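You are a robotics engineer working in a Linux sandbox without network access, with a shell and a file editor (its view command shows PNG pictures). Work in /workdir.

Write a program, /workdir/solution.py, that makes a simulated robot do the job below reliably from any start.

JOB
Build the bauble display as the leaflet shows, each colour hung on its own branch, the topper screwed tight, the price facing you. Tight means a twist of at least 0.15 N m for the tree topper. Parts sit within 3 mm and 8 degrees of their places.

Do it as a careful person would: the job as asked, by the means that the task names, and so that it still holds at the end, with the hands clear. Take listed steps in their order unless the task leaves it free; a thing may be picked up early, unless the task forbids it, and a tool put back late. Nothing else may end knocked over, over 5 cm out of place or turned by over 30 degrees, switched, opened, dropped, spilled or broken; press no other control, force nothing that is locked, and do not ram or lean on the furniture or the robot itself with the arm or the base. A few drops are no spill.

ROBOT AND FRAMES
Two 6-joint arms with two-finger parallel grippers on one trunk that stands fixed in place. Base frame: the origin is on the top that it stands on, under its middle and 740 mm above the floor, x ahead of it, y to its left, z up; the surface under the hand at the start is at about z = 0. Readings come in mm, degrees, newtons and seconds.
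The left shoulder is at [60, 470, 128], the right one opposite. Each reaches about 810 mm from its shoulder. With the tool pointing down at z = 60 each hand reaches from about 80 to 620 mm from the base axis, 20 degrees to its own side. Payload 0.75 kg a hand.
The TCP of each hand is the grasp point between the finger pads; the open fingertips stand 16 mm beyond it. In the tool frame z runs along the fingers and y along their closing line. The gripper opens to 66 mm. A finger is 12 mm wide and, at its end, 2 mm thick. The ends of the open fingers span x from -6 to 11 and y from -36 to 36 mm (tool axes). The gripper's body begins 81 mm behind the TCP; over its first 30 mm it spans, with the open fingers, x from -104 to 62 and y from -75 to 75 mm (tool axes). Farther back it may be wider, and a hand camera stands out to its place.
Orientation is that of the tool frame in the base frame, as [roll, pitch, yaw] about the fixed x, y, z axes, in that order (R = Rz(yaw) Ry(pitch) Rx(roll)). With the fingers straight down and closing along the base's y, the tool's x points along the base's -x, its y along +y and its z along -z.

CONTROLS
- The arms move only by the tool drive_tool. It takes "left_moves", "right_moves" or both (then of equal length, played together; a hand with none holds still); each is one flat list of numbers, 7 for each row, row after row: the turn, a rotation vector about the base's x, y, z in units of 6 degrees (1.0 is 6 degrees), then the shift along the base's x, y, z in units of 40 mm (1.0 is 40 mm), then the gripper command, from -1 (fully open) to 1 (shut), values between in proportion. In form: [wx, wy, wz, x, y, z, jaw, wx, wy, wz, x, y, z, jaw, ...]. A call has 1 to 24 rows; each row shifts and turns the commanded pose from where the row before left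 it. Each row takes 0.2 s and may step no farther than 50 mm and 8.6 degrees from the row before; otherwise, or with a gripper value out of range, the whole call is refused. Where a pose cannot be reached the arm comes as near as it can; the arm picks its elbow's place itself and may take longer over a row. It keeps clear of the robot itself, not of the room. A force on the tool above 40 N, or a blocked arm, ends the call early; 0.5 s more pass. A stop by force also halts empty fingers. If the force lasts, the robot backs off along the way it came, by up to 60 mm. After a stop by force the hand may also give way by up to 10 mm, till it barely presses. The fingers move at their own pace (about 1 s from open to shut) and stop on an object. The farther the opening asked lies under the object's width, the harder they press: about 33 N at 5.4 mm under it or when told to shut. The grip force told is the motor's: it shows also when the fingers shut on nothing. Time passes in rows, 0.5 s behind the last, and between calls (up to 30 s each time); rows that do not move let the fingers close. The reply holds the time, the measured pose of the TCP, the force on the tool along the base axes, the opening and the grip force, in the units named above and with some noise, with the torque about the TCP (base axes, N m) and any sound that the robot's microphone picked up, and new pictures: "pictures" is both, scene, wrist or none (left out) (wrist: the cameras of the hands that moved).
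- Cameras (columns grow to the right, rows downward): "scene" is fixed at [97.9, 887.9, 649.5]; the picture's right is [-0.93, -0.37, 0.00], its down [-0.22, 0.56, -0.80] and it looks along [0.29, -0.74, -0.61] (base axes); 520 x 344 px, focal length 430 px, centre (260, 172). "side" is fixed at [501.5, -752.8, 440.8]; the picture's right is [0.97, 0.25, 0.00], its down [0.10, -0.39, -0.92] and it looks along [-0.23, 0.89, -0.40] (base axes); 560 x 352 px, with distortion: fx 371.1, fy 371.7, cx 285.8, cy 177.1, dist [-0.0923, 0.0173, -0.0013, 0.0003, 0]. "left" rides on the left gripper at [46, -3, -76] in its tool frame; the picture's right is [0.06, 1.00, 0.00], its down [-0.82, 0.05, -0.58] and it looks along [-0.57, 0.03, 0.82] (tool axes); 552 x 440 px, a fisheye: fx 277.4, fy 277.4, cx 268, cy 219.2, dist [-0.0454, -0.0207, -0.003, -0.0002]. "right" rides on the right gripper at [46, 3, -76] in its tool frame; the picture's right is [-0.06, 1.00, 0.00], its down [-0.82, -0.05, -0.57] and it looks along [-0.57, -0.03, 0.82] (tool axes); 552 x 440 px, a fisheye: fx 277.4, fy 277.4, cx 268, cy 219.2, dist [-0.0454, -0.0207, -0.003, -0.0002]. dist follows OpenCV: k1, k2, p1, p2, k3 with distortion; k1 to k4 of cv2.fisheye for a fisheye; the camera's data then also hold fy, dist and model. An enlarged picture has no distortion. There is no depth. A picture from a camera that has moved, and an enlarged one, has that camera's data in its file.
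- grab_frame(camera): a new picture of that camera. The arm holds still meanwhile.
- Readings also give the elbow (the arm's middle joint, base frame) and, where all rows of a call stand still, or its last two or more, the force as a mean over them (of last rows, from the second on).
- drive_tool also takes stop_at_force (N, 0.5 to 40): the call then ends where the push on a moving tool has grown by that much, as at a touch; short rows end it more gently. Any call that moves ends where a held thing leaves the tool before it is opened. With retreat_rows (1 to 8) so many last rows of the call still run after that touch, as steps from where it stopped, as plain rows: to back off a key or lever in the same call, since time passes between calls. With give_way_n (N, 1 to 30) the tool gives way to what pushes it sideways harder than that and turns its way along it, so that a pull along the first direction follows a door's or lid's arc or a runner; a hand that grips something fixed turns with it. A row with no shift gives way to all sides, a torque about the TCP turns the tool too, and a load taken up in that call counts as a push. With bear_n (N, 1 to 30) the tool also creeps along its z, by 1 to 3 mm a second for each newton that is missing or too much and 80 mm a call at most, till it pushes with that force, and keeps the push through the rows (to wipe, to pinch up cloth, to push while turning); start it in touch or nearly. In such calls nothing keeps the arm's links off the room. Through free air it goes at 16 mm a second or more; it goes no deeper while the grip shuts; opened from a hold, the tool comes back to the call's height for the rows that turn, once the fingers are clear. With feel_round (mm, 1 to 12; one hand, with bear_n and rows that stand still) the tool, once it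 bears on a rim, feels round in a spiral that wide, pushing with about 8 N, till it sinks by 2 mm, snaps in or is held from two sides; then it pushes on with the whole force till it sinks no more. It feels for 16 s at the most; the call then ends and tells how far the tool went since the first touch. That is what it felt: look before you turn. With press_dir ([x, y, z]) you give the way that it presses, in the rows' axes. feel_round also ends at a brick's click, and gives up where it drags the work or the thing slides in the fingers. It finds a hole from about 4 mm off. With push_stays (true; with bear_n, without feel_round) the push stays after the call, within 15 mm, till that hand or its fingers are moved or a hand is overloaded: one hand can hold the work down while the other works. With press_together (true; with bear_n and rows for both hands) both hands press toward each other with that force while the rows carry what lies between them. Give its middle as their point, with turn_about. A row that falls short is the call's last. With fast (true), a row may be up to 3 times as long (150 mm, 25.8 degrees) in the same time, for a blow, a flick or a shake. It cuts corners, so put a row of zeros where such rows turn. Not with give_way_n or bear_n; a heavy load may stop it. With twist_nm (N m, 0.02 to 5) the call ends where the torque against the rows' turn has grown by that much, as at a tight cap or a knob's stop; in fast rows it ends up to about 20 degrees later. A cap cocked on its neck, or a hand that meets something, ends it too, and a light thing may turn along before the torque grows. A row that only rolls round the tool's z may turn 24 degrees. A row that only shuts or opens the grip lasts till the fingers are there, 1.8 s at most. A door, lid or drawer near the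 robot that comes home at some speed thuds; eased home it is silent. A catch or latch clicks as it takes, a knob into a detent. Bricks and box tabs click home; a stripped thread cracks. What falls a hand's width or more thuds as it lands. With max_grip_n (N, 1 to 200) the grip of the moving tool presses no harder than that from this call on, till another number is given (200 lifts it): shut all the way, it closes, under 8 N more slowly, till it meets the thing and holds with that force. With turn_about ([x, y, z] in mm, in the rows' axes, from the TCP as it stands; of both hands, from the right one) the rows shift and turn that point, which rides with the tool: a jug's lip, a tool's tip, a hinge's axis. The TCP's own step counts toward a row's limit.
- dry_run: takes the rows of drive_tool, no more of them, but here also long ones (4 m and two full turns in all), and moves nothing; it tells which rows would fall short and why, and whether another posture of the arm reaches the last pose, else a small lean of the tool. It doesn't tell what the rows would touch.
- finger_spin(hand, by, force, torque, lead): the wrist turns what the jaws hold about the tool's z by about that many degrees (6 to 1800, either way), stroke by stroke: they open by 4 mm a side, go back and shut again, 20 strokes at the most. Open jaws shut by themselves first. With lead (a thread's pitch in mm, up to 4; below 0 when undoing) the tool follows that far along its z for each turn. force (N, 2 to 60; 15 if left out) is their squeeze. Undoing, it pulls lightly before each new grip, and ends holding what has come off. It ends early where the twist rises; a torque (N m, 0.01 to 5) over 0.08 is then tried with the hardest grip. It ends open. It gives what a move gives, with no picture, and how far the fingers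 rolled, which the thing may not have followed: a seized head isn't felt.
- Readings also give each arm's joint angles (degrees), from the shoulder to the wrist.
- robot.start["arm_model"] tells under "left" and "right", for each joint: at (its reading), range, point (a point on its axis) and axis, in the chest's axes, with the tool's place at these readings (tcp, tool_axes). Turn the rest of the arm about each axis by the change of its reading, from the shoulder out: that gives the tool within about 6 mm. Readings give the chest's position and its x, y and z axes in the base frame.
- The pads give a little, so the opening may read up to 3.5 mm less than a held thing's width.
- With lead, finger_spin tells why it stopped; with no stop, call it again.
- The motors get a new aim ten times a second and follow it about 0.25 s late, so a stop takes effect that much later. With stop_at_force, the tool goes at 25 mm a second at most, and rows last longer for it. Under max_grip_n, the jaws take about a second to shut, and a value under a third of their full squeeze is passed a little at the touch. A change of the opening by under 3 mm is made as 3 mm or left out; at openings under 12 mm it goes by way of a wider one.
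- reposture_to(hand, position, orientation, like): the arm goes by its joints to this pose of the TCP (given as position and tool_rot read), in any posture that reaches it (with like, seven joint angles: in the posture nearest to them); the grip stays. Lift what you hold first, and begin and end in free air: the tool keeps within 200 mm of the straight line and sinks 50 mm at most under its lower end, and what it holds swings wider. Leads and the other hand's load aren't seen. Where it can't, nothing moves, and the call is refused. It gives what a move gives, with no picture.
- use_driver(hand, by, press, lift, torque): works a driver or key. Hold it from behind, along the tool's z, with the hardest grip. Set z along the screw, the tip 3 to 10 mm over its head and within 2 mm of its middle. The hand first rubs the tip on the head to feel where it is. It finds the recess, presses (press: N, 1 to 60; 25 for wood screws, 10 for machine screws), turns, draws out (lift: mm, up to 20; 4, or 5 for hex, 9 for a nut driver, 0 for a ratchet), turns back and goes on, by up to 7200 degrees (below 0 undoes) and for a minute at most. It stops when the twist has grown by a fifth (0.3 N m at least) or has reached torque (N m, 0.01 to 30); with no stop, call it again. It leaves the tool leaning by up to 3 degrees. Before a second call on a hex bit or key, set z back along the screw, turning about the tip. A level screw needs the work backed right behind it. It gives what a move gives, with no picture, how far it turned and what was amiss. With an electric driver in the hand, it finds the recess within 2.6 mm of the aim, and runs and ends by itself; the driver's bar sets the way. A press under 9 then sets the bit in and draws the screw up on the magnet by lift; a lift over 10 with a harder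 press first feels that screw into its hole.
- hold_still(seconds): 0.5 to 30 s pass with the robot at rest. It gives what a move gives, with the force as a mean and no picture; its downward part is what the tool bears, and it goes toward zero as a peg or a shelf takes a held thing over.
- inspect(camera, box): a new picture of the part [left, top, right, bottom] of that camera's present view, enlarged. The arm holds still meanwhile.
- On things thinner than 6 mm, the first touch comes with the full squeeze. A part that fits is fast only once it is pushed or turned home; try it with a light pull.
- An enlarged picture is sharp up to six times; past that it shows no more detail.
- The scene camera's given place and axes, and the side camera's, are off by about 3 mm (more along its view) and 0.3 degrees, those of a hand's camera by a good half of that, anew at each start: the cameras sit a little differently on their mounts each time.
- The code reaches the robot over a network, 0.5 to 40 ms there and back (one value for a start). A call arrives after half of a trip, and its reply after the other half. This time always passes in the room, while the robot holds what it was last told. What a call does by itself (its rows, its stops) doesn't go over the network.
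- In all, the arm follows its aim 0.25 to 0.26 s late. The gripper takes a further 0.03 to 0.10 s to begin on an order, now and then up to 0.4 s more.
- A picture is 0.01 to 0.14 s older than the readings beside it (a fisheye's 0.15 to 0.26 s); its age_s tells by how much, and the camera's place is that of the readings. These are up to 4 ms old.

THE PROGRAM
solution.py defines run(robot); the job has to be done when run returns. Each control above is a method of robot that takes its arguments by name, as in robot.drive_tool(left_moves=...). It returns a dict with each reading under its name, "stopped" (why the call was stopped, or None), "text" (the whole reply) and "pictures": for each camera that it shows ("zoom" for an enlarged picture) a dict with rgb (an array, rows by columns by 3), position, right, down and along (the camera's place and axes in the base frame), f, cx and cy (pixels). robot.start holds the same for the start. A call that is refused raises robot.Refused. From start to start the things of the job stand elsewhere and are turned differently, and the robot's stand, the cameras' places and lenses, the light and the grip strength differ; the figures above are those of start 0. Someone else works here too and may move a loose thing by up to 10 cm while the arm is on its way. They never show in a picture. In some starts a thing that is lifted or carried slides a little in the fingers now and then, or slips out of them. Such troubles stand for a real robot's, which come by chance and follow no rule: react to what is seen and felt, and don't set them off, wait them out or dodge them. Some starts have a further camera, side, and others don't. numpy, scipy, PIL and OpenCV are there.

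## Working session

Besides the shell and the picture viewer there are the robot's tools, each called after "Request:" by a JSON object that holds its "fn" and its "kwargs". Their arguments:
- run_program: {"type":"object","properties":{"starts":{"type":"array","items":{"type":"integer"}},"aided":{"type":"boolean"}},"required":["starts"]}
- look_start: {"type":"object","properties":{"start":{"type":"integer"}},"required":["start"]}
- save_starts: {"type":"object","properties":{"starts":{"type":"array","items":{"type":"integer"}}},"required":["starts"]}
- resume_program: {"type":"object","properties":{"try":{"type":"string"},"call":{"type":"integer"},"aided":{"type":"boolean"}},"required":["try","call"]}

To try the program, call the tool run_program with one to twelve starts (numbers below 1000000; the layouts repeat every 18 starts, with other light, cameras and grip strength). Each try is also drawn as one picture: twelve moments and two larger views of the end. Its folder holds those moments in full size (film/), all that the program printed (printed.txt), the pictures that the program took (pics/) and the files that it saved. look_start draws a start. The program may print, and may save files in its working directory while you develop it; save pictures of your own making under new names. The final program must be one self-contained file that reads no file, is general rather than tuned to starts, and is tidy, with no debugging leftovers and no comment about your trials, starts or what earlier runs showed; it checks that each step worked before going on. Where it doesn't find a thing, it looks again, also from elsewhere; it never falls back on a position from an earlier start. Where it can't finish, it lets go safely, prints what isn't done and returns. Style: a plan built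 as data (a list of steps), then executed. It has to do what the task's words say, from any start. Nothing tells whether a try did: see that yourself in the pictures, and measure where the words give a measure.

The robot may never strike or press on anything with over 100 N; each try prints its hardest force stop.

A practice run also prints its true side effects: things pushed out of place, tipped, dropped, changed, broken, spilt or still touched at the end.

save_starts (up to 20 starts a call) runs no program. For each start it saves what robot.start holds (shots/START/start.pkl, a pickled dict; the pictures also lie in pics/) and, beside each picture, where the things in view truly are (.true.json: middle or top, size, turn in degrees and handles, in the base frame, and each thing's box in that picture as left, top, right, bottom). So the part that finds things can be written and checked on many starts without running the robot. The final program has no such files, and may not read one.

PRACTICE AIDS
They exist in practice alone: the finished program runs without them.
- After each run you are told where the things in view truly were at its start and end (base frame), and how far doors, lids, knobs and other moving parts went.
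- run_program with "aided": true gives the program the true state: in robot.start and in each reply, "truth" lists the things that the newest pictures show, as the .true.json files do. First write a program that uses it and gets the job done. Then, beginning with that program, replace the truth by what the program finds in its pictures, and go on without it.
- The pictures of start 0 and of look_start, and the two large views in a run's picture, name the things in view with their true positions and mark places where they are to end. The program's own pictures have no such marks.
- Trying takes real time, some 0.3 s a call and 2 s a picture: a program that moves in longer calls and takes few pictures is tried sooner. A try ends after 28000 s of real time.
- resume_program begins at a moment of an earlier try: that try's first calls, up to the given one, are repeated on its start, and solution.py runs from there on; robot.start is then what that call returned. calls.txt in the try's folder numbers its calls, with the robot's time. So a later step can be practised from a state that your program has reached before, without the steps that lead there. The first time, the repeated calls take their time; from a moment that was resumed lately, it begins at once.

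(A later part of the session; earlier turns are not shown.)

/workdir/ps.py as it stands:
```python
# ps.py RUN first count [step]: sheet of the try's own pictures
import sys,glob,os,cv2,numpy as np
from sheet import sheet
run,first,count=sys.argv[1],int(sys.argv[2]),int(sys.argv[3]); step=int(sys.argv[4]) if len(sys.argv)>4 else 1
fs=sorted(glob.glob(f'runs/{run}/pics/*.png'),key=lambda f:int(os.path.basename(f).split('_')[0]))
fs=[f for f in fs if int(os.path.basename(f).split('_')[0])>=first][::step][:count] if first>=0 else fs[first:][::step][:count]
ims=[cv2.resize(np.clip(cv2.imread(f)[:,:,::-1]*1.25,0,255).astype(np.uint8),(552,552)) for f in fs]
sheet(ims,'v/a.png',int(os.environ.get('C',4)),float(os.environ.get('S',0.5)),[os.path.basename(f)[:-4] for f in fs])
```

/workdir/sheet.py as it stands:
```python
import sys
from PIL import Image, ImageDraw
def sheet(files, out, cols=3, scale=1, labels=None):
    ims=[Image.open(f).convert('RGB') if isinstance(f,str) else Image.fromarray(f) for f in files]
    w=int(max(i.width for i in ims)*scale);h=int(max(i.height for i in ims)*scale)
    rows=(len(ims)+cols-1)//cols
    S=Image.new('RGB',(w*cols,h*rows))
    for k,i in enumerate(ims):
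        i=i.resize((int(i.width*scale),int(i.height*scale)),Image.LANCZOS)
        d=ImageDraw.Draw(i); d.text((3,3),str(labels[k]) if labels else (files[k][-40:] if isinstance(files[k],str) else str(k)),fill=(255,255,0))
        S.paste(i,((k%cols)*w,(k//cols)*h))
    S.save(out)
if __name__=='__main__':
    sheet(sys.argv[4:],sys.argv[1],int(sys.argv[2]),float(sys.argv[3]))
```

```bash
cd /workdir && cat src/k_bauble.py src/y_plan.py src/z_run.py
```

```text
# ---------------------------------------------------------------- the baubles

# Places of the rod in the plane of the hook (toward its opening, up): clear of it, in its mouth, and bearing it.
CLEAR, MOUTH, BORNE = (16, 36), (2, 41), (0, 54.2)
RELEASE, RETREAT, BY_THE_TIPS = 9.0, 18.0, 7.0


def inside(in_hand):
    """The highest place for the rod in a held hook at which it is clear of the fingertips."""
    return -0.8, min(49, (PAD[2] + ROD + 1 - carry(in_hand, (-0.8, 0, 0))[2]) / in_hand[2, 2])


def by_rod(branch, x, facing, rod):
    """The pose of a bauble at x along a branch, its hook turned to some facing, that has the rod at some place in the hook's plane."""
    return branch.place @ upright(x, 0, 0, facing) @ pose((-rod[0] / abs(np.sin(np.radians(facing))), 0, -rod[1]))


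def rod_in_hook(branch, x, place):
    """Where the rod crosses the plane of a bauble's hook: how far from x along the branch, and where in that plane."""
    rod = inverse(place) @ branch.place
    along = -rod[1, 3] / rod[1, 0]
    return along - x, carry(rod, (along, 0, 0))[[0, 2]]


def hanging_way(arm, branch, x, facing, in_hand):
    """The tool's poses that bring a bauble behind the rod from the branch's free end, and those that lead out again.

    Where that end is far off, the hand points a little outward there, which spares the arm some reach.
    """
    end, facings = np.sign(x) * (branch.kind.end + 20), facing + np.sign(x * facing) * np.arange(0, 13, 2)
    outer = next((way for way in facings if not stretched(arm, by_rod(branch, end, way, CLEAR) @ inverse(in_hand))), facings[-1])
    line = np.linspace((end, outer), (x, facing), 5)
    return ([by_rod(branch, *at, CLEAR) @ inverse(in_hand) for at in line],
            [backed(by_rod(branch, *at, inside(in_hand)) @ inverse(in_hand), RETREAT) for at in line[::-1]])


def choose_facing(cell, thing, branch, x, in_hand):
    """The best facing of the hook, after its rating, which is over 1 where the hand has room.

    The leaflet has the hooks open to the front or to the left, so that way comes first.
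    """
    arm, rated = cell.left, []
    room, bare = cell.room(arm, [thing]), cell.room(arm, [thing, branch])
    for side, askew in product((90, -90), (0, 4, -4)):
        inward, outward = hanging_way(arm, branch, x, side + askew, in_hand)
        gap = min(arm.spare(inward, room, 2, (thing.body, in_hand)), arm.spare([backed(outward[0], -RETREAT)] + outward, bare, RELEASE))
        rating = 1 + min(gap + 1, 5) * 2 / (1 + abs(askew) / 4 + strain(arm, inward[0]) / 8) if gap > -20 else -1
        as_shown = (inverse(cell.base) @ by_rod(branch, x, side, BORNE))[:2, 0].sum() < 0
        rated.append((as_shown and rating > 1, rating, side + askew))
    return max(rated)[1:]


def find_branch(cell, picture, branch, doubt):
    """Renews the place of a fitted branch from a picture, looking farther off if need be. Tells whether it shows."""
    for far in (doubt, doubt + 6):
        found = cell.match(picture, branch, branch.place, [far / 2, far / 2, 1.5, 0.3, 1, far / 4], far)
        if found is not None:
            branch.place = found
            return True
    return False


def sight_branch(cell, thing, branch, x, doubt):
    """Renews the poses of a branch and of the held bauble, and tells where the rod crosses the hook."""
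    arm = cell.left
    picture = cell.close_up(arm, thing, arm.tool @ thing.in_hand, [carry(branch.place, [(x - 25, 0, 0), (x + 25, 0, 0)])])
    check_grip(cell, arm, picture)
    if not find_branch(cell, picture, branch, doubt):
        raise Trouble("the %s is not where it was" % branch.name)
    note("rod", *rod_in_hook(branch, x, arm.tool @ thing.in_hand))
    return rod_in_hook(branch, x, arm.tool @ thing.in_hand)


def sight_hung(cell, thing, branch, x, facing, doubt):
    """How far a bauble hangs from x along its branch, and how far it is turned from square to it; None where it isn't seen there."""
    picture = cell.close_up(cell.left, thing, by_rod(branch, x, facing, BORNE), [carry(branch.place, [(x - 25, 0, 0), (x + 25, 0, 0)])])
    if not find_branch(cell, picture, branch, doubt):
        return None
    thing.place = by_rod(branch, x, facing, BORNE)
    for along, far in ((x, 7), (x + 6, 3), (x - 6, 3), (x, 3)):
        guess = by_rod(branch, along, facing, BORNE)
        found = cell.match(picture, thing, guess, play(guess, branch.place @ pose((along, 0, ROD)), [4, 0.6, 0.6, 6, 3, 8]), far)
        if found is not None:
            note("hung", rod_in_hook(branch, x, found)[0], turn_vector(thing.place[:3, :3].T @ found[:3, :3]), facing)
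            return rod_in_hook(branch, x, found)[0], wrap(heading((inverse(branch.place) @ found)[:, 0]) - 90, 180)


def centre_hook(cell, thing, branch, x, facing):
    """Sees that a bauble hangs square and midway between its beads; if not, shuts the very tips of the fingers on the top of its hook."""
    arm, facing = cell.left, 90 * np.sign(facing)
    for allowed in (1.6, 2, 2.4, 2.8):
        seen = sight_hung(cell, thing, branch, x, facing, 3) or sight_hung(cell, thing, branch, x, facing, 8)
        if seen is None:
            raise Trouble("the %s does not hang on the %s" % (thing.name, branch.name))
        astray, askew = seen
        if abs(astray) < allowed and abs(askew) < 3 + 1.7 * allowed:
            return
        note("CENTRE", astray, askew)
        tool = by_rod(branch, x, facing, BORNE) @ arm.grip.tool
        arm.open_to(np.clip(2 * abs(astray) + 6, RELEASE, 20))
        arm.settle(backed(tool, BY_THE_TIPS), within=1.2)
        arm.close(8)
        arm.open_to(RELEASE)
        arm.move(backed(tool, RETREAT + BY_THE_TIPS), 10)
    raise Trouble("the %s does not hang midway between its beads" % thing.name)


def hang(cell, name, where):
    """Hangs a bauble on a branch, midway between the beads at x."""
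    arm, branch, x = cell.left, cell.fitted(where[0]), where[1]

    def onward(thing, grip):
        return choose_facing(cell, thing, branch, x, inverse(grip.tool))[0]

    if not (arm.held or any(onward(thing, grip) > 1 for thing in cell.loose(name) for grip in Bauble.grips)):
        raise Trouble("the left hand cannot get at the " + branch.name)
    thing = fetch(cell, name, lambda thing, grip: lean(thing.place) < 20 and onward(thing, grip))
    rating, facing = choose_facing(cell, thing, branch, x, thing.in_hand)
    note("dry", thing.name[:2], round(rating), facing)
    note("outward", difference(*hanging_way(arm, branch, x, facing, thing.in_hand)[0][::4])[5])
    if rating < 0:
        raise BadGrip(arm)
    thing.goal = inverse(cell.base) @ by_rod(branch, x, facing, BORNE)
    arm.travel(hanging_way(arm, branch, x, facing, thing.in_hand)[0][0], cell.room(arm))
    sight_branch(cell, thing, branch, x, 8)
    for tool in hanging_way(arm, branch, x, facing, thing.in_hand)[0][1::3]:
        arm.move(tool)
    sight_branch(cell, thing, branch, x, 3)
    arm.settle(by_rod(branch, x, facing, MOUTH) @ inverse(thing.in_hand))
    for allowed in np.linspace(0.7, 1.7, 6):
        arm.settle(by_rod(branch, x, facing, inside(thing.in_hand)) @ inverse(thing.in_hand))
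        astray, rod = sight_branch(cell, thing, branch, x, 2)
        if abs(astray) < allowed and np.abs(rod - inside(thing.in_hand)).max() < 1.3 + allowed:
            break
    else:
        raise Trouble("the %s's hook does not get over the rod" % name)
    way_out = hanging_way(arm, branch, x, facing, thing.in_hand)[1][-1]
    let_go(arm, by_rod(branch, x, facing, BORNE), RETREAT, RELEASE)
    arm.trace = [way_out]
    centre_hook(cell, thing, branch, x, facing)
    arm.move(way_out)
    arm.trace = []
    cell.seat(thing)


def review(cell, name, where):
    """Goes and sees that a bauble still hangs in its place. One that has crept is set right, if the hand still has room there."""
    arm, branch, x = cell.left, cell.fitted(where[0]), where[1]
    hook = carry(branch.place, (x, 0, 0))
    thing = next((thing for thing in cell.things if thing.name == name and thing.seat is not None
                  and np.linalg.norm(carry(thing.place, ARC) - hook) < 25), None)
    if thing is None:
        return hang(cell, name, where)
    facing = 90 * np.sign(heading((inverse(branch.place) @ thing.place)[:, 0]))
    for turned in (15, -15, 35, -35, 50, -50):
        if cell.go_and_see(arm, hook - (0, 0, 20), (170, 200, 240), [heading(-thing.place[:, 0]) + turned], (20, 10, 30), 20, 0.2):
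            seen = sight_hung(cell, thing, branch, x, facing, 8)
            if seen:
                break
    else:
        thing.seat, thing.goal = None, thing.seat
        raise Trouble("the %s is not seen on the %s" % (name, branch.name))
    note("REVIEW", name, x, *seen)
    tools = [backed(by_rod(branch, x, facing, BORNE) @ Bauble.grips[0].tool, BY_THE_TIPS + back) for back in (RETREAT, 0)]
    if np.any(np.abs(seen) > (1.8, 6.5)) and arm.spare(tools, cell.room(arm, [thing, branch]), RELEASE) > -3:
        arm.grip, arm.opening = Bauble.grips[0], RELEASE
        arm.travel(tools[0], cell.room(arm))
        centre_hook(cell, thing, branch, x, facing)
    elif np.any(np.abs(seen) > (3, 8)):
        raise Trouble("there is no room to set the %s right" % name)


# ---------------------------------------------------------------- the plan

Step = namedtuple("Step", "words action part where")

BAUBLES = [("red", "longest branch", 65), ("red", "longest branch", 122), ("gold", "long branch", 98),
           ("blue", "short branch", 74), ("pink", "shortest branch", 50)]


def in_pairs(verb, action, baubles):
    """The steps for some pairs of baubles, which hang to either side of the post."""
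    words = verb + " a %s bauble on the %s, %d mm from the post"
    return [Step(words % (colour, branch, x), action, colour + " bauble", (branch, side * x))
            for colour, branch, x in baubles for side in (1, -1)]


PLAN = [
    Step("stand the price tag in the base, facing the robot", slot_in, "price tag", upright(0, -48, 22)),
    Step("slide on the long sleeve", slide_on, "long sleeve", upright(0, 0, 67.5)),
    Step("slide on the longest branch", slide_on, "longest branch", upright(0, 0, 112)),
    Step("square the base to the robot, if need be", square_up, "longest branch", 26),
    Step("slide on the first short sleeve", slide_on, "short sleeve", upright(0, 0, 137)),
    Step("slide on the long branch, crosswise", slide_on, "long branch", upright(0, 0, 162, 90)),
    Step("slide on the second short sleeve", slide_on, "short sleeve", upright(0, 0, 187)),
    Step("slide on the short branch", slide_on, "short branch", upright(0, 0, 212)),
    Step("slide on the third short sleeve", slide_on, "short sleeve", upright(0, 0, 237)),
    Step("slide on the shortest branch, crosswise", slide_on, "shortest branch", upright(0, 0, 262, 90)),
    Step("set the topper on the stud", set_on_stud, "topper", upright(0, 0, POST_TOP + 4.5)),
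    Step("screw the topper tight", tighten, "topper", upright(0, 0, POST_TOP)),
    *in_pairs("hang", hang, BAUBLES[:3]),
    # The upper baubles will bar the hand's way to the inner red ones.
    *in_pairs("check", review, BAUBLES[:1]),
    *in_pairs("hang", hang, BAUBLES[3:]),
    *in_pairs("check", review, BAUBLES),
]


def empty_hand(cell, arm):
    if arm.held:
        put_down(cell, arm)


def withdraw(cell):
    """Gets the hands out of close quarters. Tells where each thing that has left a hand did so."""
    spots = {}
    for arm in (cell.left, cell.right):
        if arm.held and arm.width < arm.pinch / 2:
            spots[arm.held] = arm.tool[:3, 3]
            arm.release(None)
        elif arm.grip and not arm.held:
            arm.open_to(max(arm.opening, arm.grip.opening))
        arm.retrace()
    return spots


def recover(cell, troubles):
    """Brings the hands, and what is known of the things, back in order. Tells whether a part has got to its seat after all."""
    spots, seated = withdraw(cell), False
    empty_hand(cell, cell.right)
    cell.park(cell.right)
    cell.follow_base()
    if cell.left.held and (isinstance(troubles[-1], BadGrip) or len(troubles) > 1 or cell.left.grip not in cell.left.held.kind.grips):
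        put_down(cell, cell.left)
    for thing in cell.things:
        if thing.in_hand is None and (thing.lost or thing.goal is not None):
            miss = None if thing.goal is None else cell.miss_of(thing, thing.goal)
            note("MISS", miss)
            if miss is not None and np.linalg.norm(miss[:2]) < 6 and abs(miss[2]) < 3 and np.linalg.norm(miss[3:5]) < 7:
                cell.seat(thing)
                seated = True
            else:
                cell.find_again(thing, cell.left, spots.get(thing, cell.base[:3, 3]))
    return seated


def carry_out(cell, step):
    """Does a step; where it goes wrong, puts things in order and tries again."""
    troubles = []
    while len(troubles) < 6 and sum(isinstance(error, Lost) for error in troubles) < 2:
        try:
            if not (troubles and recover(cell, troubles)):
                step.action(cell, step.part, step.where)
            return
        except MISHAPS as error:
            troubles.append(error)
            print("%s: %s" % (step.words, error))
            note("TROUBLE", str(error), "" if isinstance(error, Trouble) else traceback.format_exc())
    raise Trouble("it has gone wrong too often")


def get_ready(cell):
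    """Calibrates the arms and finds the parts; where that goes wrong, begins again."""
    for _ in range(3):
        try:
            return cell.prepare()
        except MISHAPS as error:
            print("look the table over:", error)
    raise Trouble("the kit cannot be made out")


def stand_clear(cell):
    """Puts down what is still held, and parks the hands."""
    chores = [(withdraw,)] + list(product((empty_hand, Cell.park), (cell.right, cell.left)))
    for chore, *arguments in chores:
        try:
            chore(cell, *arguments)
        except MISHAPS as error:
            print("stand clear:", error)


def build(cell, steps):
    try:
        get_ready(cell)
        mark(cell, "ready")
        while steps:
            carry_out(cell, steps[0])
            steps.pop(0)
            mark(cell, "s%d" % (len(PLAN) - len(steps)))
    except Exception as error:
        print("Stopped:", error)
        note("STOPPED", traceback.format_exc())
    stand_clear(cell)
    for step in steps:
        print("Not done:", step.words)


def run(robot):
    build(Cell(robot), list(PLAN))
```

```bash
cd /workdir && cat src/h_post.py src/j_topper.py; ls runs/064_start13641/pics | grep png | sort -n | awk -F_ '$1>600 && $1<1140' | tr '\n' ' '
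```

```text
# ---------------------------------------------------------------- onto the post

# Where the stud is felt for after each look at it: millimetres ahead of the hand, and to its side.
SEARCH = [[(0, 0), (0, 0)], [(0, 0), (1.6, 0), (-1.6, 0)], [(0, 1.6), (0, -1.6), (3.5, 0), (-3.5, 0)], [(0, 0), (0, 3.5), (0, -3.5)]]


def above_stud(thing, base, yaw, height, in_hand=None):
    """The tool's pose that has the held thing on the post's axis, its underside at a height over the stud."""
    return base @ upright(0, 0, STUD_TOP + height + thing.kind.half, yaw) @ inverse(thing.in_hand if in_hand is None else in_hand)


def choose_yaw(cell, thing, seat, in_hand, extra=(0,)):
    """The turn about the post at which the left hand has most room from the stud down to the seat, or None."""
    arm, room, rated = cell.left, cell.room(cell.left, [thing]), []
    for symmetry in thing.kind.symmetries:
        yaw = heading((seat @ symmetry)[:, 0])
        heights = np.linspace(10, seat[2, 3] - thing.kind.half - STUD_TOP, 5)
        tools = [above_stud(thing, cell.base, yaw + more, height, in_hand) for height in heights for more in extra]
        gap = arm.spare(tools + [backed(tools[-1], 45)], room, arm.grip.opening)
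        if gap > 0:
            rated.append((min(gap, 12) - max(strain(arm, tool) for tool in tools), yaw))
    return max(rated)[1] if rated else None


def sight(cell, tools, points):
    """Pictures of the held thing and of some points, from some poses of the left hand, with the thing's pose renewed."""
    arm, thing, pictures, seen = cell.left, cell.left.held, [], []
    for tool in tools:
        arm.move(tool(thing)) if pictures else arm.travel(tool(thing), cell.room(arm))
        pictures.append(cell.close_up(arm, thing, arm.tool @ thing.in_hand, [points]))
        seen.append(cell.see_in_hand(arm, pictures[-1]))
        pictures[-1].cover.append((thing.body.shapes, inverse(arm.mount) @ thing.in_hand, 0.5))
    if not (arm.pinches() and any(seen)):
        raise BadGrip(arm)
    return pictures


def sight_post(cell, yaw):
    """The base's pose as the left hand finds it by the post's top, from either side of it."""
    tools = [lambda thing, aside=aside: above_stud(thing, cell.base, yaw, 10) @ pose((0, aside, 0)) for aside in (18, -18)]
    pictures = sight(cell, tools, carry(cell.base, [(0, 0, POST_TOP - 35)]))
    top, fitted = pose((0, 0, POST_TOP)), [(other.body.shapes, other.place) for other in cell.things if other.seat is not None]
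    base, fit = best_fit(pictures, POST.shapes, cell.base, play(cell.base, cell.base @ top, [4, 4, 2, 0.4, 0.4, 0.5]), fitted, 60, 0.8)
    note("post", pictures, fit, base @ top, cell.base @ top)
    if np.mean(fit.support) < 0.45:
        raise Trouble("the post is not where it was")
    return base


def try_stud(arm, base, yaw, depth):
    """Lowers the held thing over the stud. Tells whether it went on; if not, it is lifted again."""
    thing = arm.held
    mouth = carry(thing.in_hand, (0, 0, -thing.kind.half))
    arm.move(above_stud(thing, base, yaw, 8), 6)
    arm.settle(above_stud(thing, base, yaw, 3), mouth, 1.2)
    arm.move(above_stud(thing, base, yaw, -depth), 3, free=False, rest=1)
    note("stud", carry(inverse(base) @ arm.tool, mouth) - [0, 0, STUD_TOP], arm.cell.reply["left_contact_force"])
    if carry(inverse(base) @ arm.tool, mouth)[2] < STUD_TOP - 0.45 * depth:
        return True
    arm.move(above_stud(thing, base, yaw, 14), 5, free=False)
    return False


def onto_stud(cell, name, seat, depth):
    """Fetches a part and lowers it some way over the stud. Tells the part, its turn, and the base's pose as it was found."""
    arm, thing = cell.left, fetch(cell, name)
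    yaw = choose_yaw(cell, thing, seat, thing.in_hand)
    if yaw is None:
        raise BadGrip(arm)
    thing.goal = upright(0, 0, seat[2, 3], yaw)
    for offsets in SEARCH:
        seen = sight_post(cell, yaw)
        for ahead, aside in offsets:
            base = shifted(seen, rot_z(heading(arm.tool[:, 2])) @ (ahead, aside, 0))
            if try_stud(arm, base, yaw, depth):
                return thing, yaw, base
    raise Trouble("the %s does not go onto the stud" % name)


def slide_on(cell, name, seat):
    """Puts a sleeve or a branch on the post and carries it down to its seat."""
    arm = cell.left
    thing, yaw, base = onto_stud(cell, name, seat, 10)

    def lag(height, turned):
        """How far the hand stays above its aim. If that is much, the part may have slid in the fingers."""
        tool = above_stud(thing, base, yaw + turned, height)
        if not arm.move(tool, 4, free=False, rest=1) or arm.tool[2, 3] - tool[2, 3] > 10:
            cell.see_in_hand(arm)
        note("down", height, turned, difference(arm.tool, tool), cell.reply["left_contact_force"], cell.reply["stopped"])
        return arm.tool[2, 3] - tool[2, 3]

    bottom = seat[2, 3] - thing.kind.half - STUD_TOP + 1
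    for height in np.linspace(max(bottom, -25), bottom, 2 + int((-25 - bottom) / 40)):
        if not any(lag(height, turned) < allowed for turned, allowed in ((0, 4), (2, 4), (-2, 4), (0, 7), (4, 7), (-4, 7), (0, 12))):
            raise Trouble("the %s sticks on the post" % name)
    let_go(arm, base @ thing.goal)
    if not cell.see(arm, thing, 6) or abs(carry(inverse(base), thing.place[:3, 3])[2] - seat[2, 3]) > 4:
        raise Trouble("the %s is not on its seat" % name)
    cell.seat(thing)


def swing(arm, axis, start, end, stride, **options):
    """Takes a hand round an upright axis, with its grip, from one turn to another."""
    postures = [arm.q]
    for yaw in np.linspace(start, end, 2 + int(abs(end - start) / 8))[1:]:
        postures.append(arm.posture(axis @ upright(0, 0, 0, yaw) @ arm.grip.tool, postures[-1]))
        if postures[-1] is None:
            raise Trouble("the %s hand cannot reach round the post" % arm.side)
    arm.follow(postures[1:], stride, **options)


def overstretched(cell):
    """Whether the left arm would have to stretch to bring a bauble round the far ends of the lower branches."""
    ends = [end @ Bauble.grips[0].tool for end in (upright(155, 16, 75, -90), upright(16, 131, 125, 180))]
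    return any(stretched(cell.left, cell.base @ upright(0, 0, 0, drift) @ end) for end in ends for drift in (0, -5))


def turn_base(cell, branch, by):
    """Turns the base by a branch's hub. The pads give, so it may follow only part of the way."""
    arm = cell.left
    arm.grip = choose_grip(cell, arm, branch, branch.kind.deep_grips)
    if arm.grip is None:
        raise Trouble("there is no room to turn the base")
    arm.opening = arm.grip.opening
    arm.travel(backed(branch.place @ arm.grip.tool, 45), cell.room(arm))
    if not cell.see(arm, branch, 6):
        raise Trouble("the %s is not where it was" % branch.name)
    arm.settle(branch.place @ arm.grip.tool)
    arm.close()
    swing(arm, branch.place, 0, by, 4, free=False, rest=2)
    arm.drive([arm.trail.aim(arm.read)])
    note("turned", difference(arm.tool @ inverse(arm.grip.tool), branch.place), arm.width)
    arm.open_to(arm.grip.opening)
    arm.move(backed(arm.tool, 50), 10)
    arm.trace = []
    cell.move_base(cell.base @ upright(0, 0, 0, 0.7 * by))
    cell.follow_base()


def square_up(cell, name, most):
    """Where the base stands too far askew for the arm's reach, turns it toward the robot, by so many degrees at most."""
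    goal = heading(cell.base[:, 0]) - np.clip(wrap(heading(cell.base[:, 0]) + 88), -most, most)
    for _ in range(4):
        by = wrap(goal - heading(cell.base[:, 0]))
        if abs(by) > 4 and overstretched(cell):
            turn_base(cell, cell.fitted(name), by + 3 * np.sign(by))


# ---------------------------------------------------------------- the topper

STROKE, NOTCH, TIGHT = 90, 15, 0.32


def topper_gap(cell, thing):
    """Finds the tree anew by its top branch, and tells how high the topper stands over that."""
    arm, branch = cell.left, cell.fitted("shortest branch")
    picture = cell.close_up(arm, thing, thing.place, [branch.body.cloud_at(branch.place)[:, :3]])
    hub = cell.match(picture, branch, branch.place, [5, 5, 2, 0.5, 0.5, 8], 15, range(-20, 21, 4))
    if hub is None:
        raise Trouble("the tree is not where it was")
    cell.move_base(hub @ inverse(branch.seat))
    found = cell.match(picture, thing, hub @ pose((0, 0, branch.kind.half + 2.5)), [0.7, 0.7, 4, 1, 1, 0.1], 6, least=0.38)
    if found is None:
        raise Trouble("the topper is not on the stud")
    gap = carry(inverse(hub), found[:3, 3])[2] - branch.kind.half
    thing.place = cell.base @ pose((0, 0, POST_TOP + gap))
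    return gap


def set_on_stud(cell, name, seat):
    """Stands the topper on the start of the stud's thread."""
    thing, _, base = onto_stud(cell, name, seat, 9)
    let_go(cell.left, base @ seat, 25)
    gap = topper_gap(cell, thing)
    note("gap", gap)
    if gap > 8:
        raise Trouble("the topper is not down on the stud")
    cell.seat(thing)


def notches(cell, thing, start, press):
    """Turns the left hand clockwise, a notch at a time, and tells the turn and the twist that is read after each."""
    for yaw in start - np.arange(NOTCH, STROKE + 1, NOTCH):
        swing(cell.left, shifted(thing.place, [0, 0, -press]), yaw + NOTCH, yaw, 8, free=not press, rest=1)
        yield yaw, cell.reply["left_ft_torque"][2]


def stroke(cell, thing, start, friction):
    """Grips the topper and turns it, bearing down to steady the base. Tells the turn at the end and the twist there."""
    arm, twists = cell.left, []
    arm.close()
    for (yaw, reading), idle in zip(notches(cell, thing, start, 4.0), friction):
        twists.append(reading - idle)
        if twists[-1] > TIGHT or sum(twist > TIGHT / 2 for twist in twists) > 2:
            break
    note("stroke", np.array(twists) * 10, difference(arm.tool, thing.place @ upright(0, 0, 0, yaw) @ arm.grip.tool), arm.width)
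    return yaw, twists[-1]


def tighten(cell, name, seat):
    """Screws the topper down, stroke by stroke, till it is tight. A stroke with open fingers tells the joints' own friction."""
    arm, thing = cell.left, cell.fitted(name)
    arm.grip = thing.kind.grips[0]
    arm.opening, thing.place = arm.grip.opening, cell.base @ pose(thing.seat[:3, 3])
    start = choose_yaw(cell, thing, seat, inverse(arm.grip.tool), (0, -STROKE / 2, -STROKE))
    if start is None:
        raise Trouble("the left hand cannot reach round the topper")
    arm.travel(backed(thing.place @ upright(0, 0, 0, start) @ arm.grip.tool, 30), cell.room(arm))
    topper_gap(cell, thing)
    arm.settle(thing.place @ upright(0, 0, 0, start) @ arm.grip.tool)
    friction = [reading for _, reading in notches(cell, thing, start, 0.0)]
    yaw, enough = start - STROKE, TIGHT
    for _ in range(45):
        swing(arm, thing.place, yaw, start, 20)
        yaw, twist = stroke(cell, thing, start, friction)
        if twist > TIGHT and thing.place[2, 3] > POST_TOP + 2.5:
            swing(arm, thing.place, yaw, start, 10, free=False)
            yaw = start
        arm.drive([arm.trail.aim(arm.read)])
        arm.open_to(arm.grip.opening)
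        before, gap = cell.base, topper_gap(cell, thing)
        turned = difference(cell.base, before)[5]
        note("gap", gap, difference(cell.base, before))
        start, yaw = start - turned, yaw - turned
        if twist > enough and gap < 1.8:
            break
        if turned < -5:
            enough = max(0.2, enough - 0.06)
    else:
        raise Trouble("the topper does not get tight")
    arm.move(backed(arm.tool, 60), 10)
    arm.trace, thing.seat = [], seat
    cell.follow_base()
603_zoom.png 612_zoom.png 618_zoom.png 621_zoom.png 634_zoom.png 637_zoom.png 655_zoom.png 658_zoom.png 689_zoom.png 692_zoom.png 736_side.png 740_zoom.png 744_zoom.png 747_zoom.png 762_zoom.png 765_zoom.png 782_zoom.png 785_zoom.png 807_zoom.png 810_zoom.png 840_side.png 844_zoom.png 848_zoom.png 859_zoom.png 865_zoom.png 873_zoom.png 880_zoom.png 883_zoom.png 891_zoom.png 896_zoom.png 919_zoom.png 932_zoom.png 946_zoom.png 959_zoom.png 972_zoom.png 986_zoom.png 999_zoom.png 1013_zoom.png 1026_zoom.png 1039_zoom.png 1053_zoom.png 1066_zoom.png 1079_zoom.png 1093_zoom.png 1106_zoom.png 1119_zoom.png 1128_zoom.png 1130_side.png 1136_zoom.png 1139_zoom.png 
```

```bash
cd /workdir && C=6 S=0.55 python ps.py 064_start13641 592 36
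```

```text
(no output)
```

View /workdir/v/a.png

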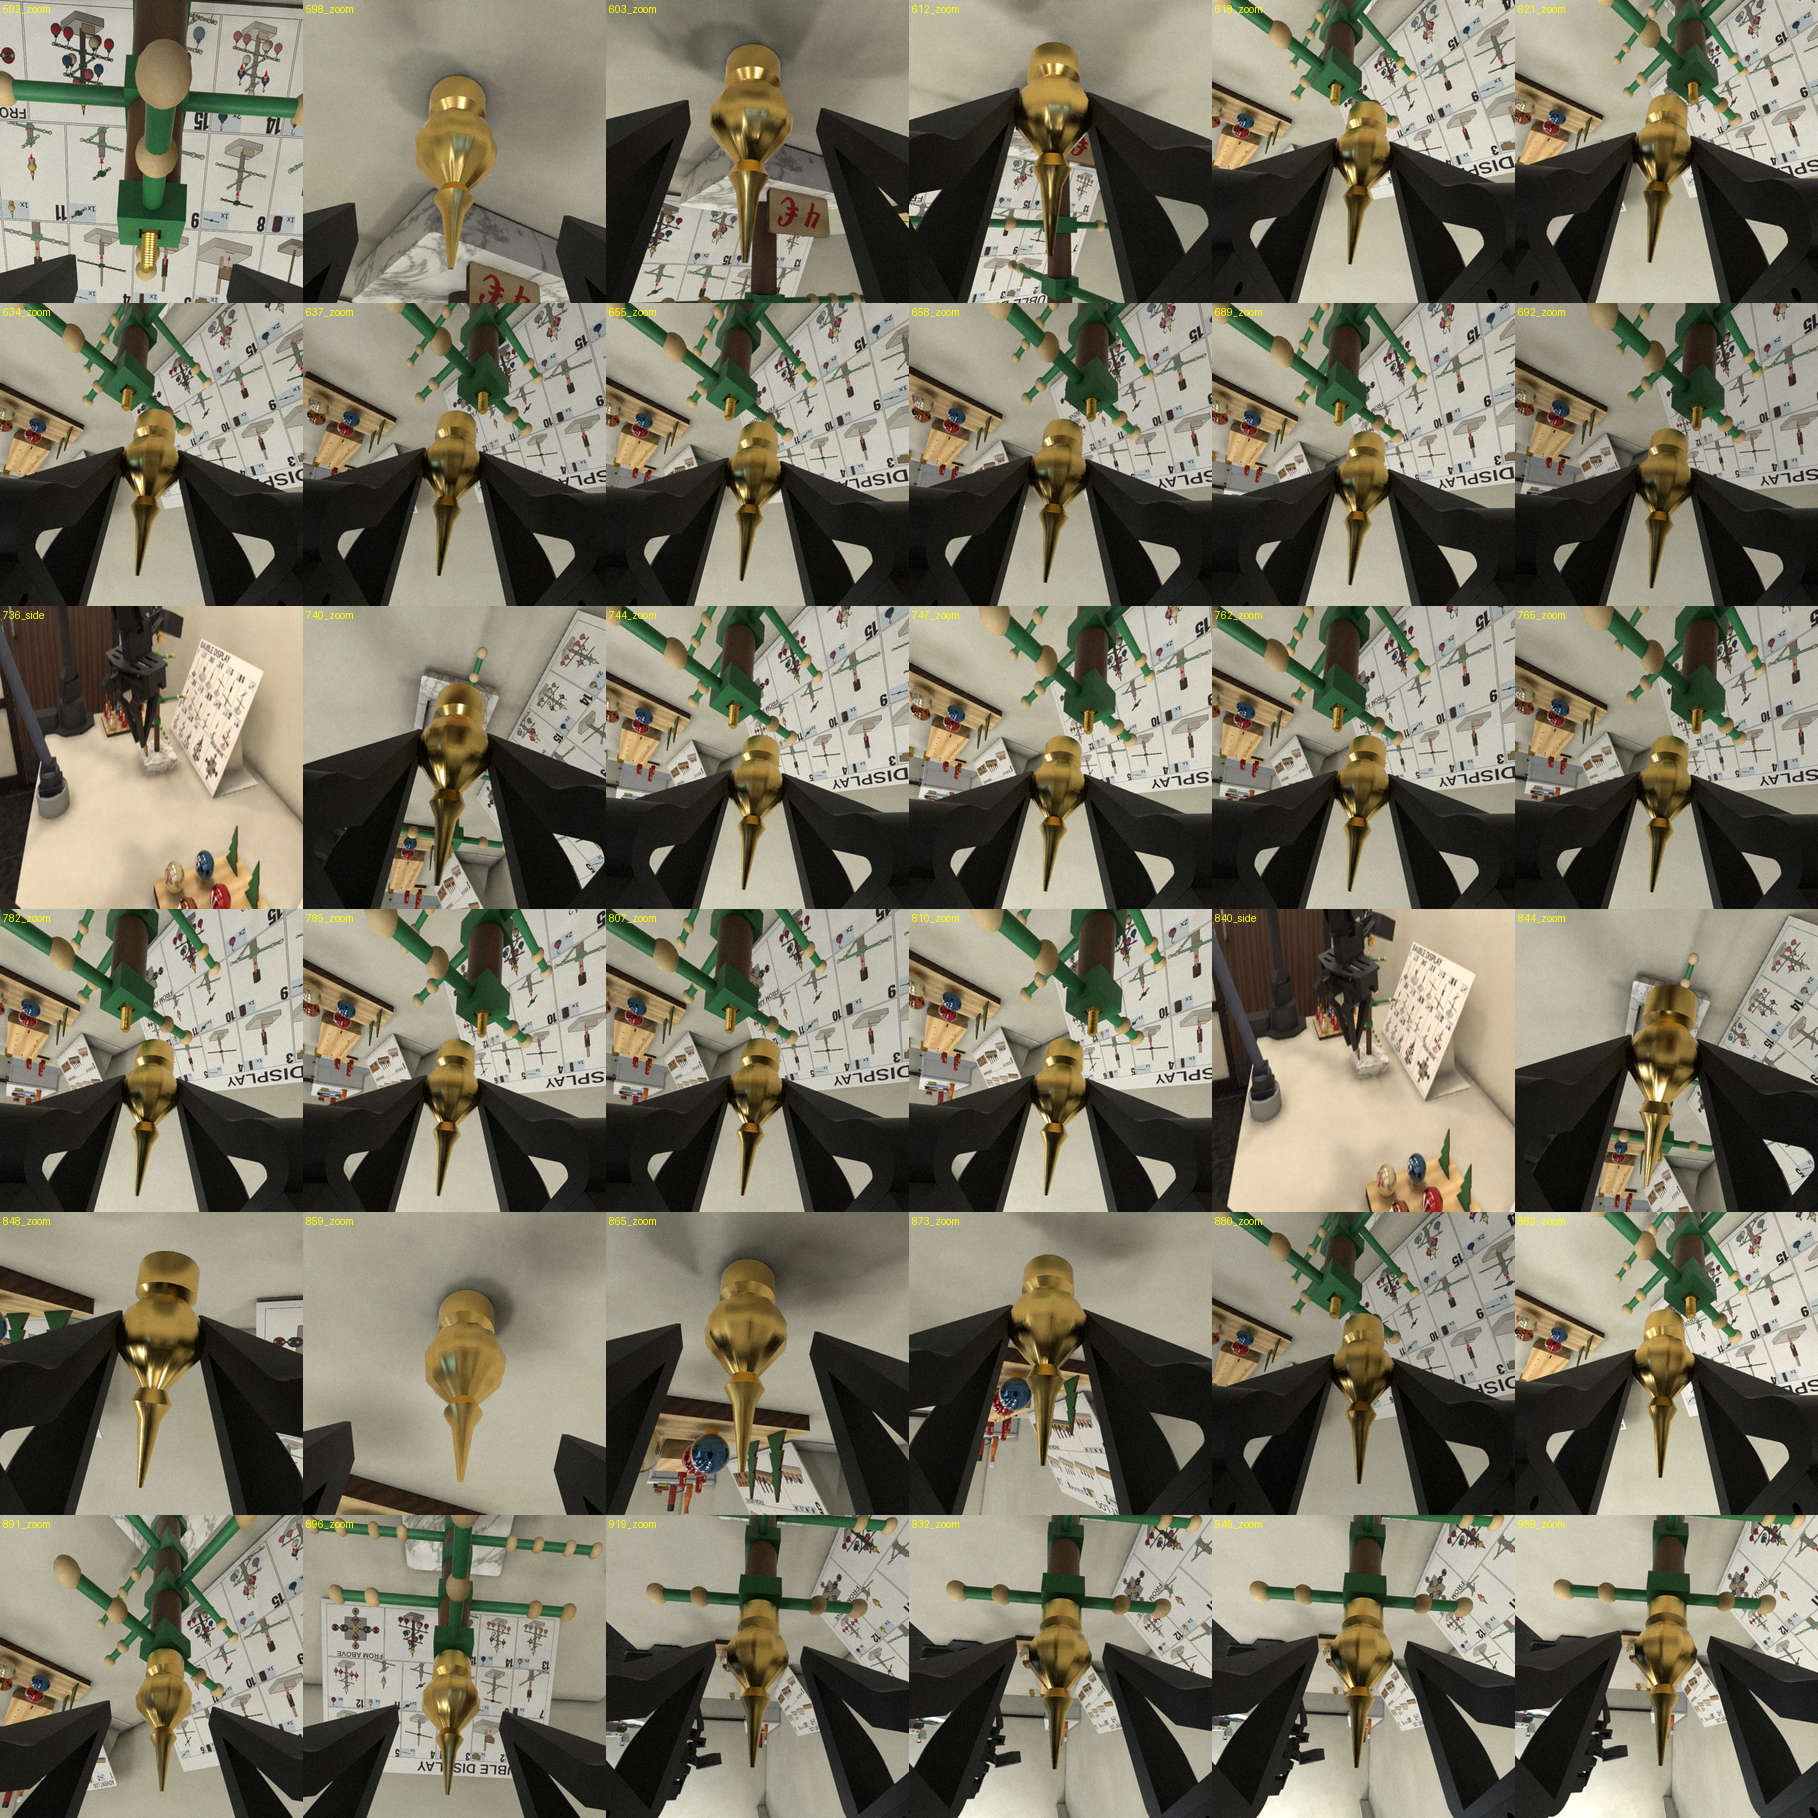

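```bash
cd /workdir && for d in runs/0[3-6]*; do n=$(wc -l < $d/calls.txt); s=$(grep -a -h "has slipped out" $d/printed.txt | grep -av TROUBLE | sed 's/.*: the/the/' | tr '\n' ';'); x=$(grep -ac "def drop\|DROP\|shove" $d/solution.py); nd=$(grep -ac "Not done" $d/printed.txt); if [ -n "$s" ] || [ $nd -gt 0 ]; then echo "$(basename $d) calls=$n exp=$x notdone=$nd $s"; fi; done; ls runs | wc -l
```

```text
032_start13 calls=88 exp=0 notdone=1 
034_start103 calls=111 exp=0 notdone=1 
034_start218 calls=1791 exp=0 notdone=1 
034_start327 calls=3102 exp=0 notdone=1 
034_start551 calls=243 exp=0 notdone=1 
034_start674 calls=751 exp=0 notdone=1 
036_start1128 calls=154 exp=0 notdone=1 
036_start1238 calls=1290 exp=0 notdone=1 
036_start1347 calls=997 exp=0 notdone=1 the red bauble has slipped out of the left hand;
036_start674 calls=1018 exp=0 notdone=1 
036_start906 calls=1075 exp=0 notdone=1 the gold bauble has slipped out of the left hand;
037_start720 calls=1339 exp=3 notdone=1 the red bauble has slipped out of the left hand;
038_start720 calls=1107 exp=3 notdone=1 the red bauble has slipped out of the left hand;the red bauble has slipped out of the left hand;the red bauble has slipped out of the left hand;
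039_start720 calls=1326 exp=4 notdone=1 the red bauble has slipped out of the left hand;the red bauble has slipped out of the left hand;the red bauble has slipped out of the left hand;
040_start2023 calls=925 exp=0 notdone=1 
040_start2133 calls=1442 exp=0 notdone=0 the gold bauble has slipped out of the left hand;
040_start3009 calls=4 exp=0 notdone=1 
043_start2248 calls=187 exp=4 notdone=1 the long sleeve has slipped out of the left hand;
044_start2786 calls=299 exp=4 notdone=1 the longest branch has slipped out of the right hand;the short sleeve has slipped out of the left hand;
045_start2786 calls=760 exp=4 notdone=1 the short sleeve has slipped out of the left hand;the long branch has slipped out of the right hand;the short sleeve has slipped out of the left hand;
046_start2786 calls=1267 exp=4 notdone=0 the short sleeve has slipped out of the left hand;the short branch has slipped out of the left hand;the short sleeve has slipped out of the left hand;the shortest branch has slipped out of the right hand;the topper has slipped out of the left hand;
047_start2786 calls=594 exp=4 notdone=1 the price tag has slipped out of the left hand;
048_start2676 calls=241 exp=4 notdone=1 the price tag has slipped out of the left hand;
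049_start3533 calls=700 exp=0 notdone=1 
051_start4728 calls=2314 exp=0 notdone=27 
054_start8206 calls=2747 exp=0 notdone=16 
056_start9220 calls=497 exp=0 notdone=32 
056_start9549 calls=1314 exp=0 notdone=1 
062_start11875 calls=1330 exp=0 notdone=0 the longest branch has slipped out of the right hand;
064_start13958 calls=1290 exp=0 notdone=11 the pink bauble has slipped out of the left hand;
186
full.py = whole PLAN (src/y_plan.py); pics.pkl now jpeg. t33.py = offline bauble feasibility. dry.py works on full.py
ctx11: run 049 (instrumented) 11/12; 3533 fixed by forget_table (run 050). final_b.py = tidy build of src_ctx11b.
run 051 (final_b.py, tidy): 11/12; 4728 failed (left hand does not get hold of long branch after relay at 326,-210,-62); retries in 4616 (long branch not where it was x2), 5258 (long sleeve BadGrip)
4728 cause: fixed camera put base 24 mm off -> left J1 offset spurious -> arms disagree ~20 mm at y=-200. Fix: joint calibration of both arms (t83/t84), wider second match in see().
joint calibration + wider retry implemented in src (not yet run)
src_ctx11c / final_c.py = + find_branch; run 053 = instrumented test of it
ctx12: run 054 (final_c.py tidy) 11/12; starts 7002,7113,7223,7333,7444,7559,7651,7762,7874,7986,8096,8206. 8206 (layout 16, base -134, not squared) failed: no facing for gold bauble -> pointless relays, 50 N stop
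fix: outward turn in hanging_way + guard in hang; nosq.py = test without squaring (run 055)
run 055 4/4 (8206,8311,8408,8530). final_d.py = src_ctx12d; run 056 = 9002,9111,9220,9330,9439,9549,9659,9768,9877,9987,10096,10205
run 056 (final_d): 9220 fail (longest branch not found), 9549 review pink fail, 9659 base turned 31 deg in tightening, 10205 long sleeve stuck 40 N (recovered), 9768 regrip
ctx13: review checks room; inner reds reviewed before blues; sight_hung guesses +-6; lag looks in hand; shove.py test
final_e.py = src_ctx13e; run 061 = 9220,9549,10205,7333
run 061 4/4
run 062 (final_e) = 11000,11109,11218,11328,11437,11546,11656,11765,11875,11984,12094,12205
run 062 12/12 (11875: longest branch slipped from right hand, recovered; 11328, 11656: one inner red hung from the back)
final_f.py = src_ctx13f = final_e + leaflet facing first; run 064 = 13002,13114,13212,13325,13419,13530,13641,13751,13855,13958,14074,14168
```

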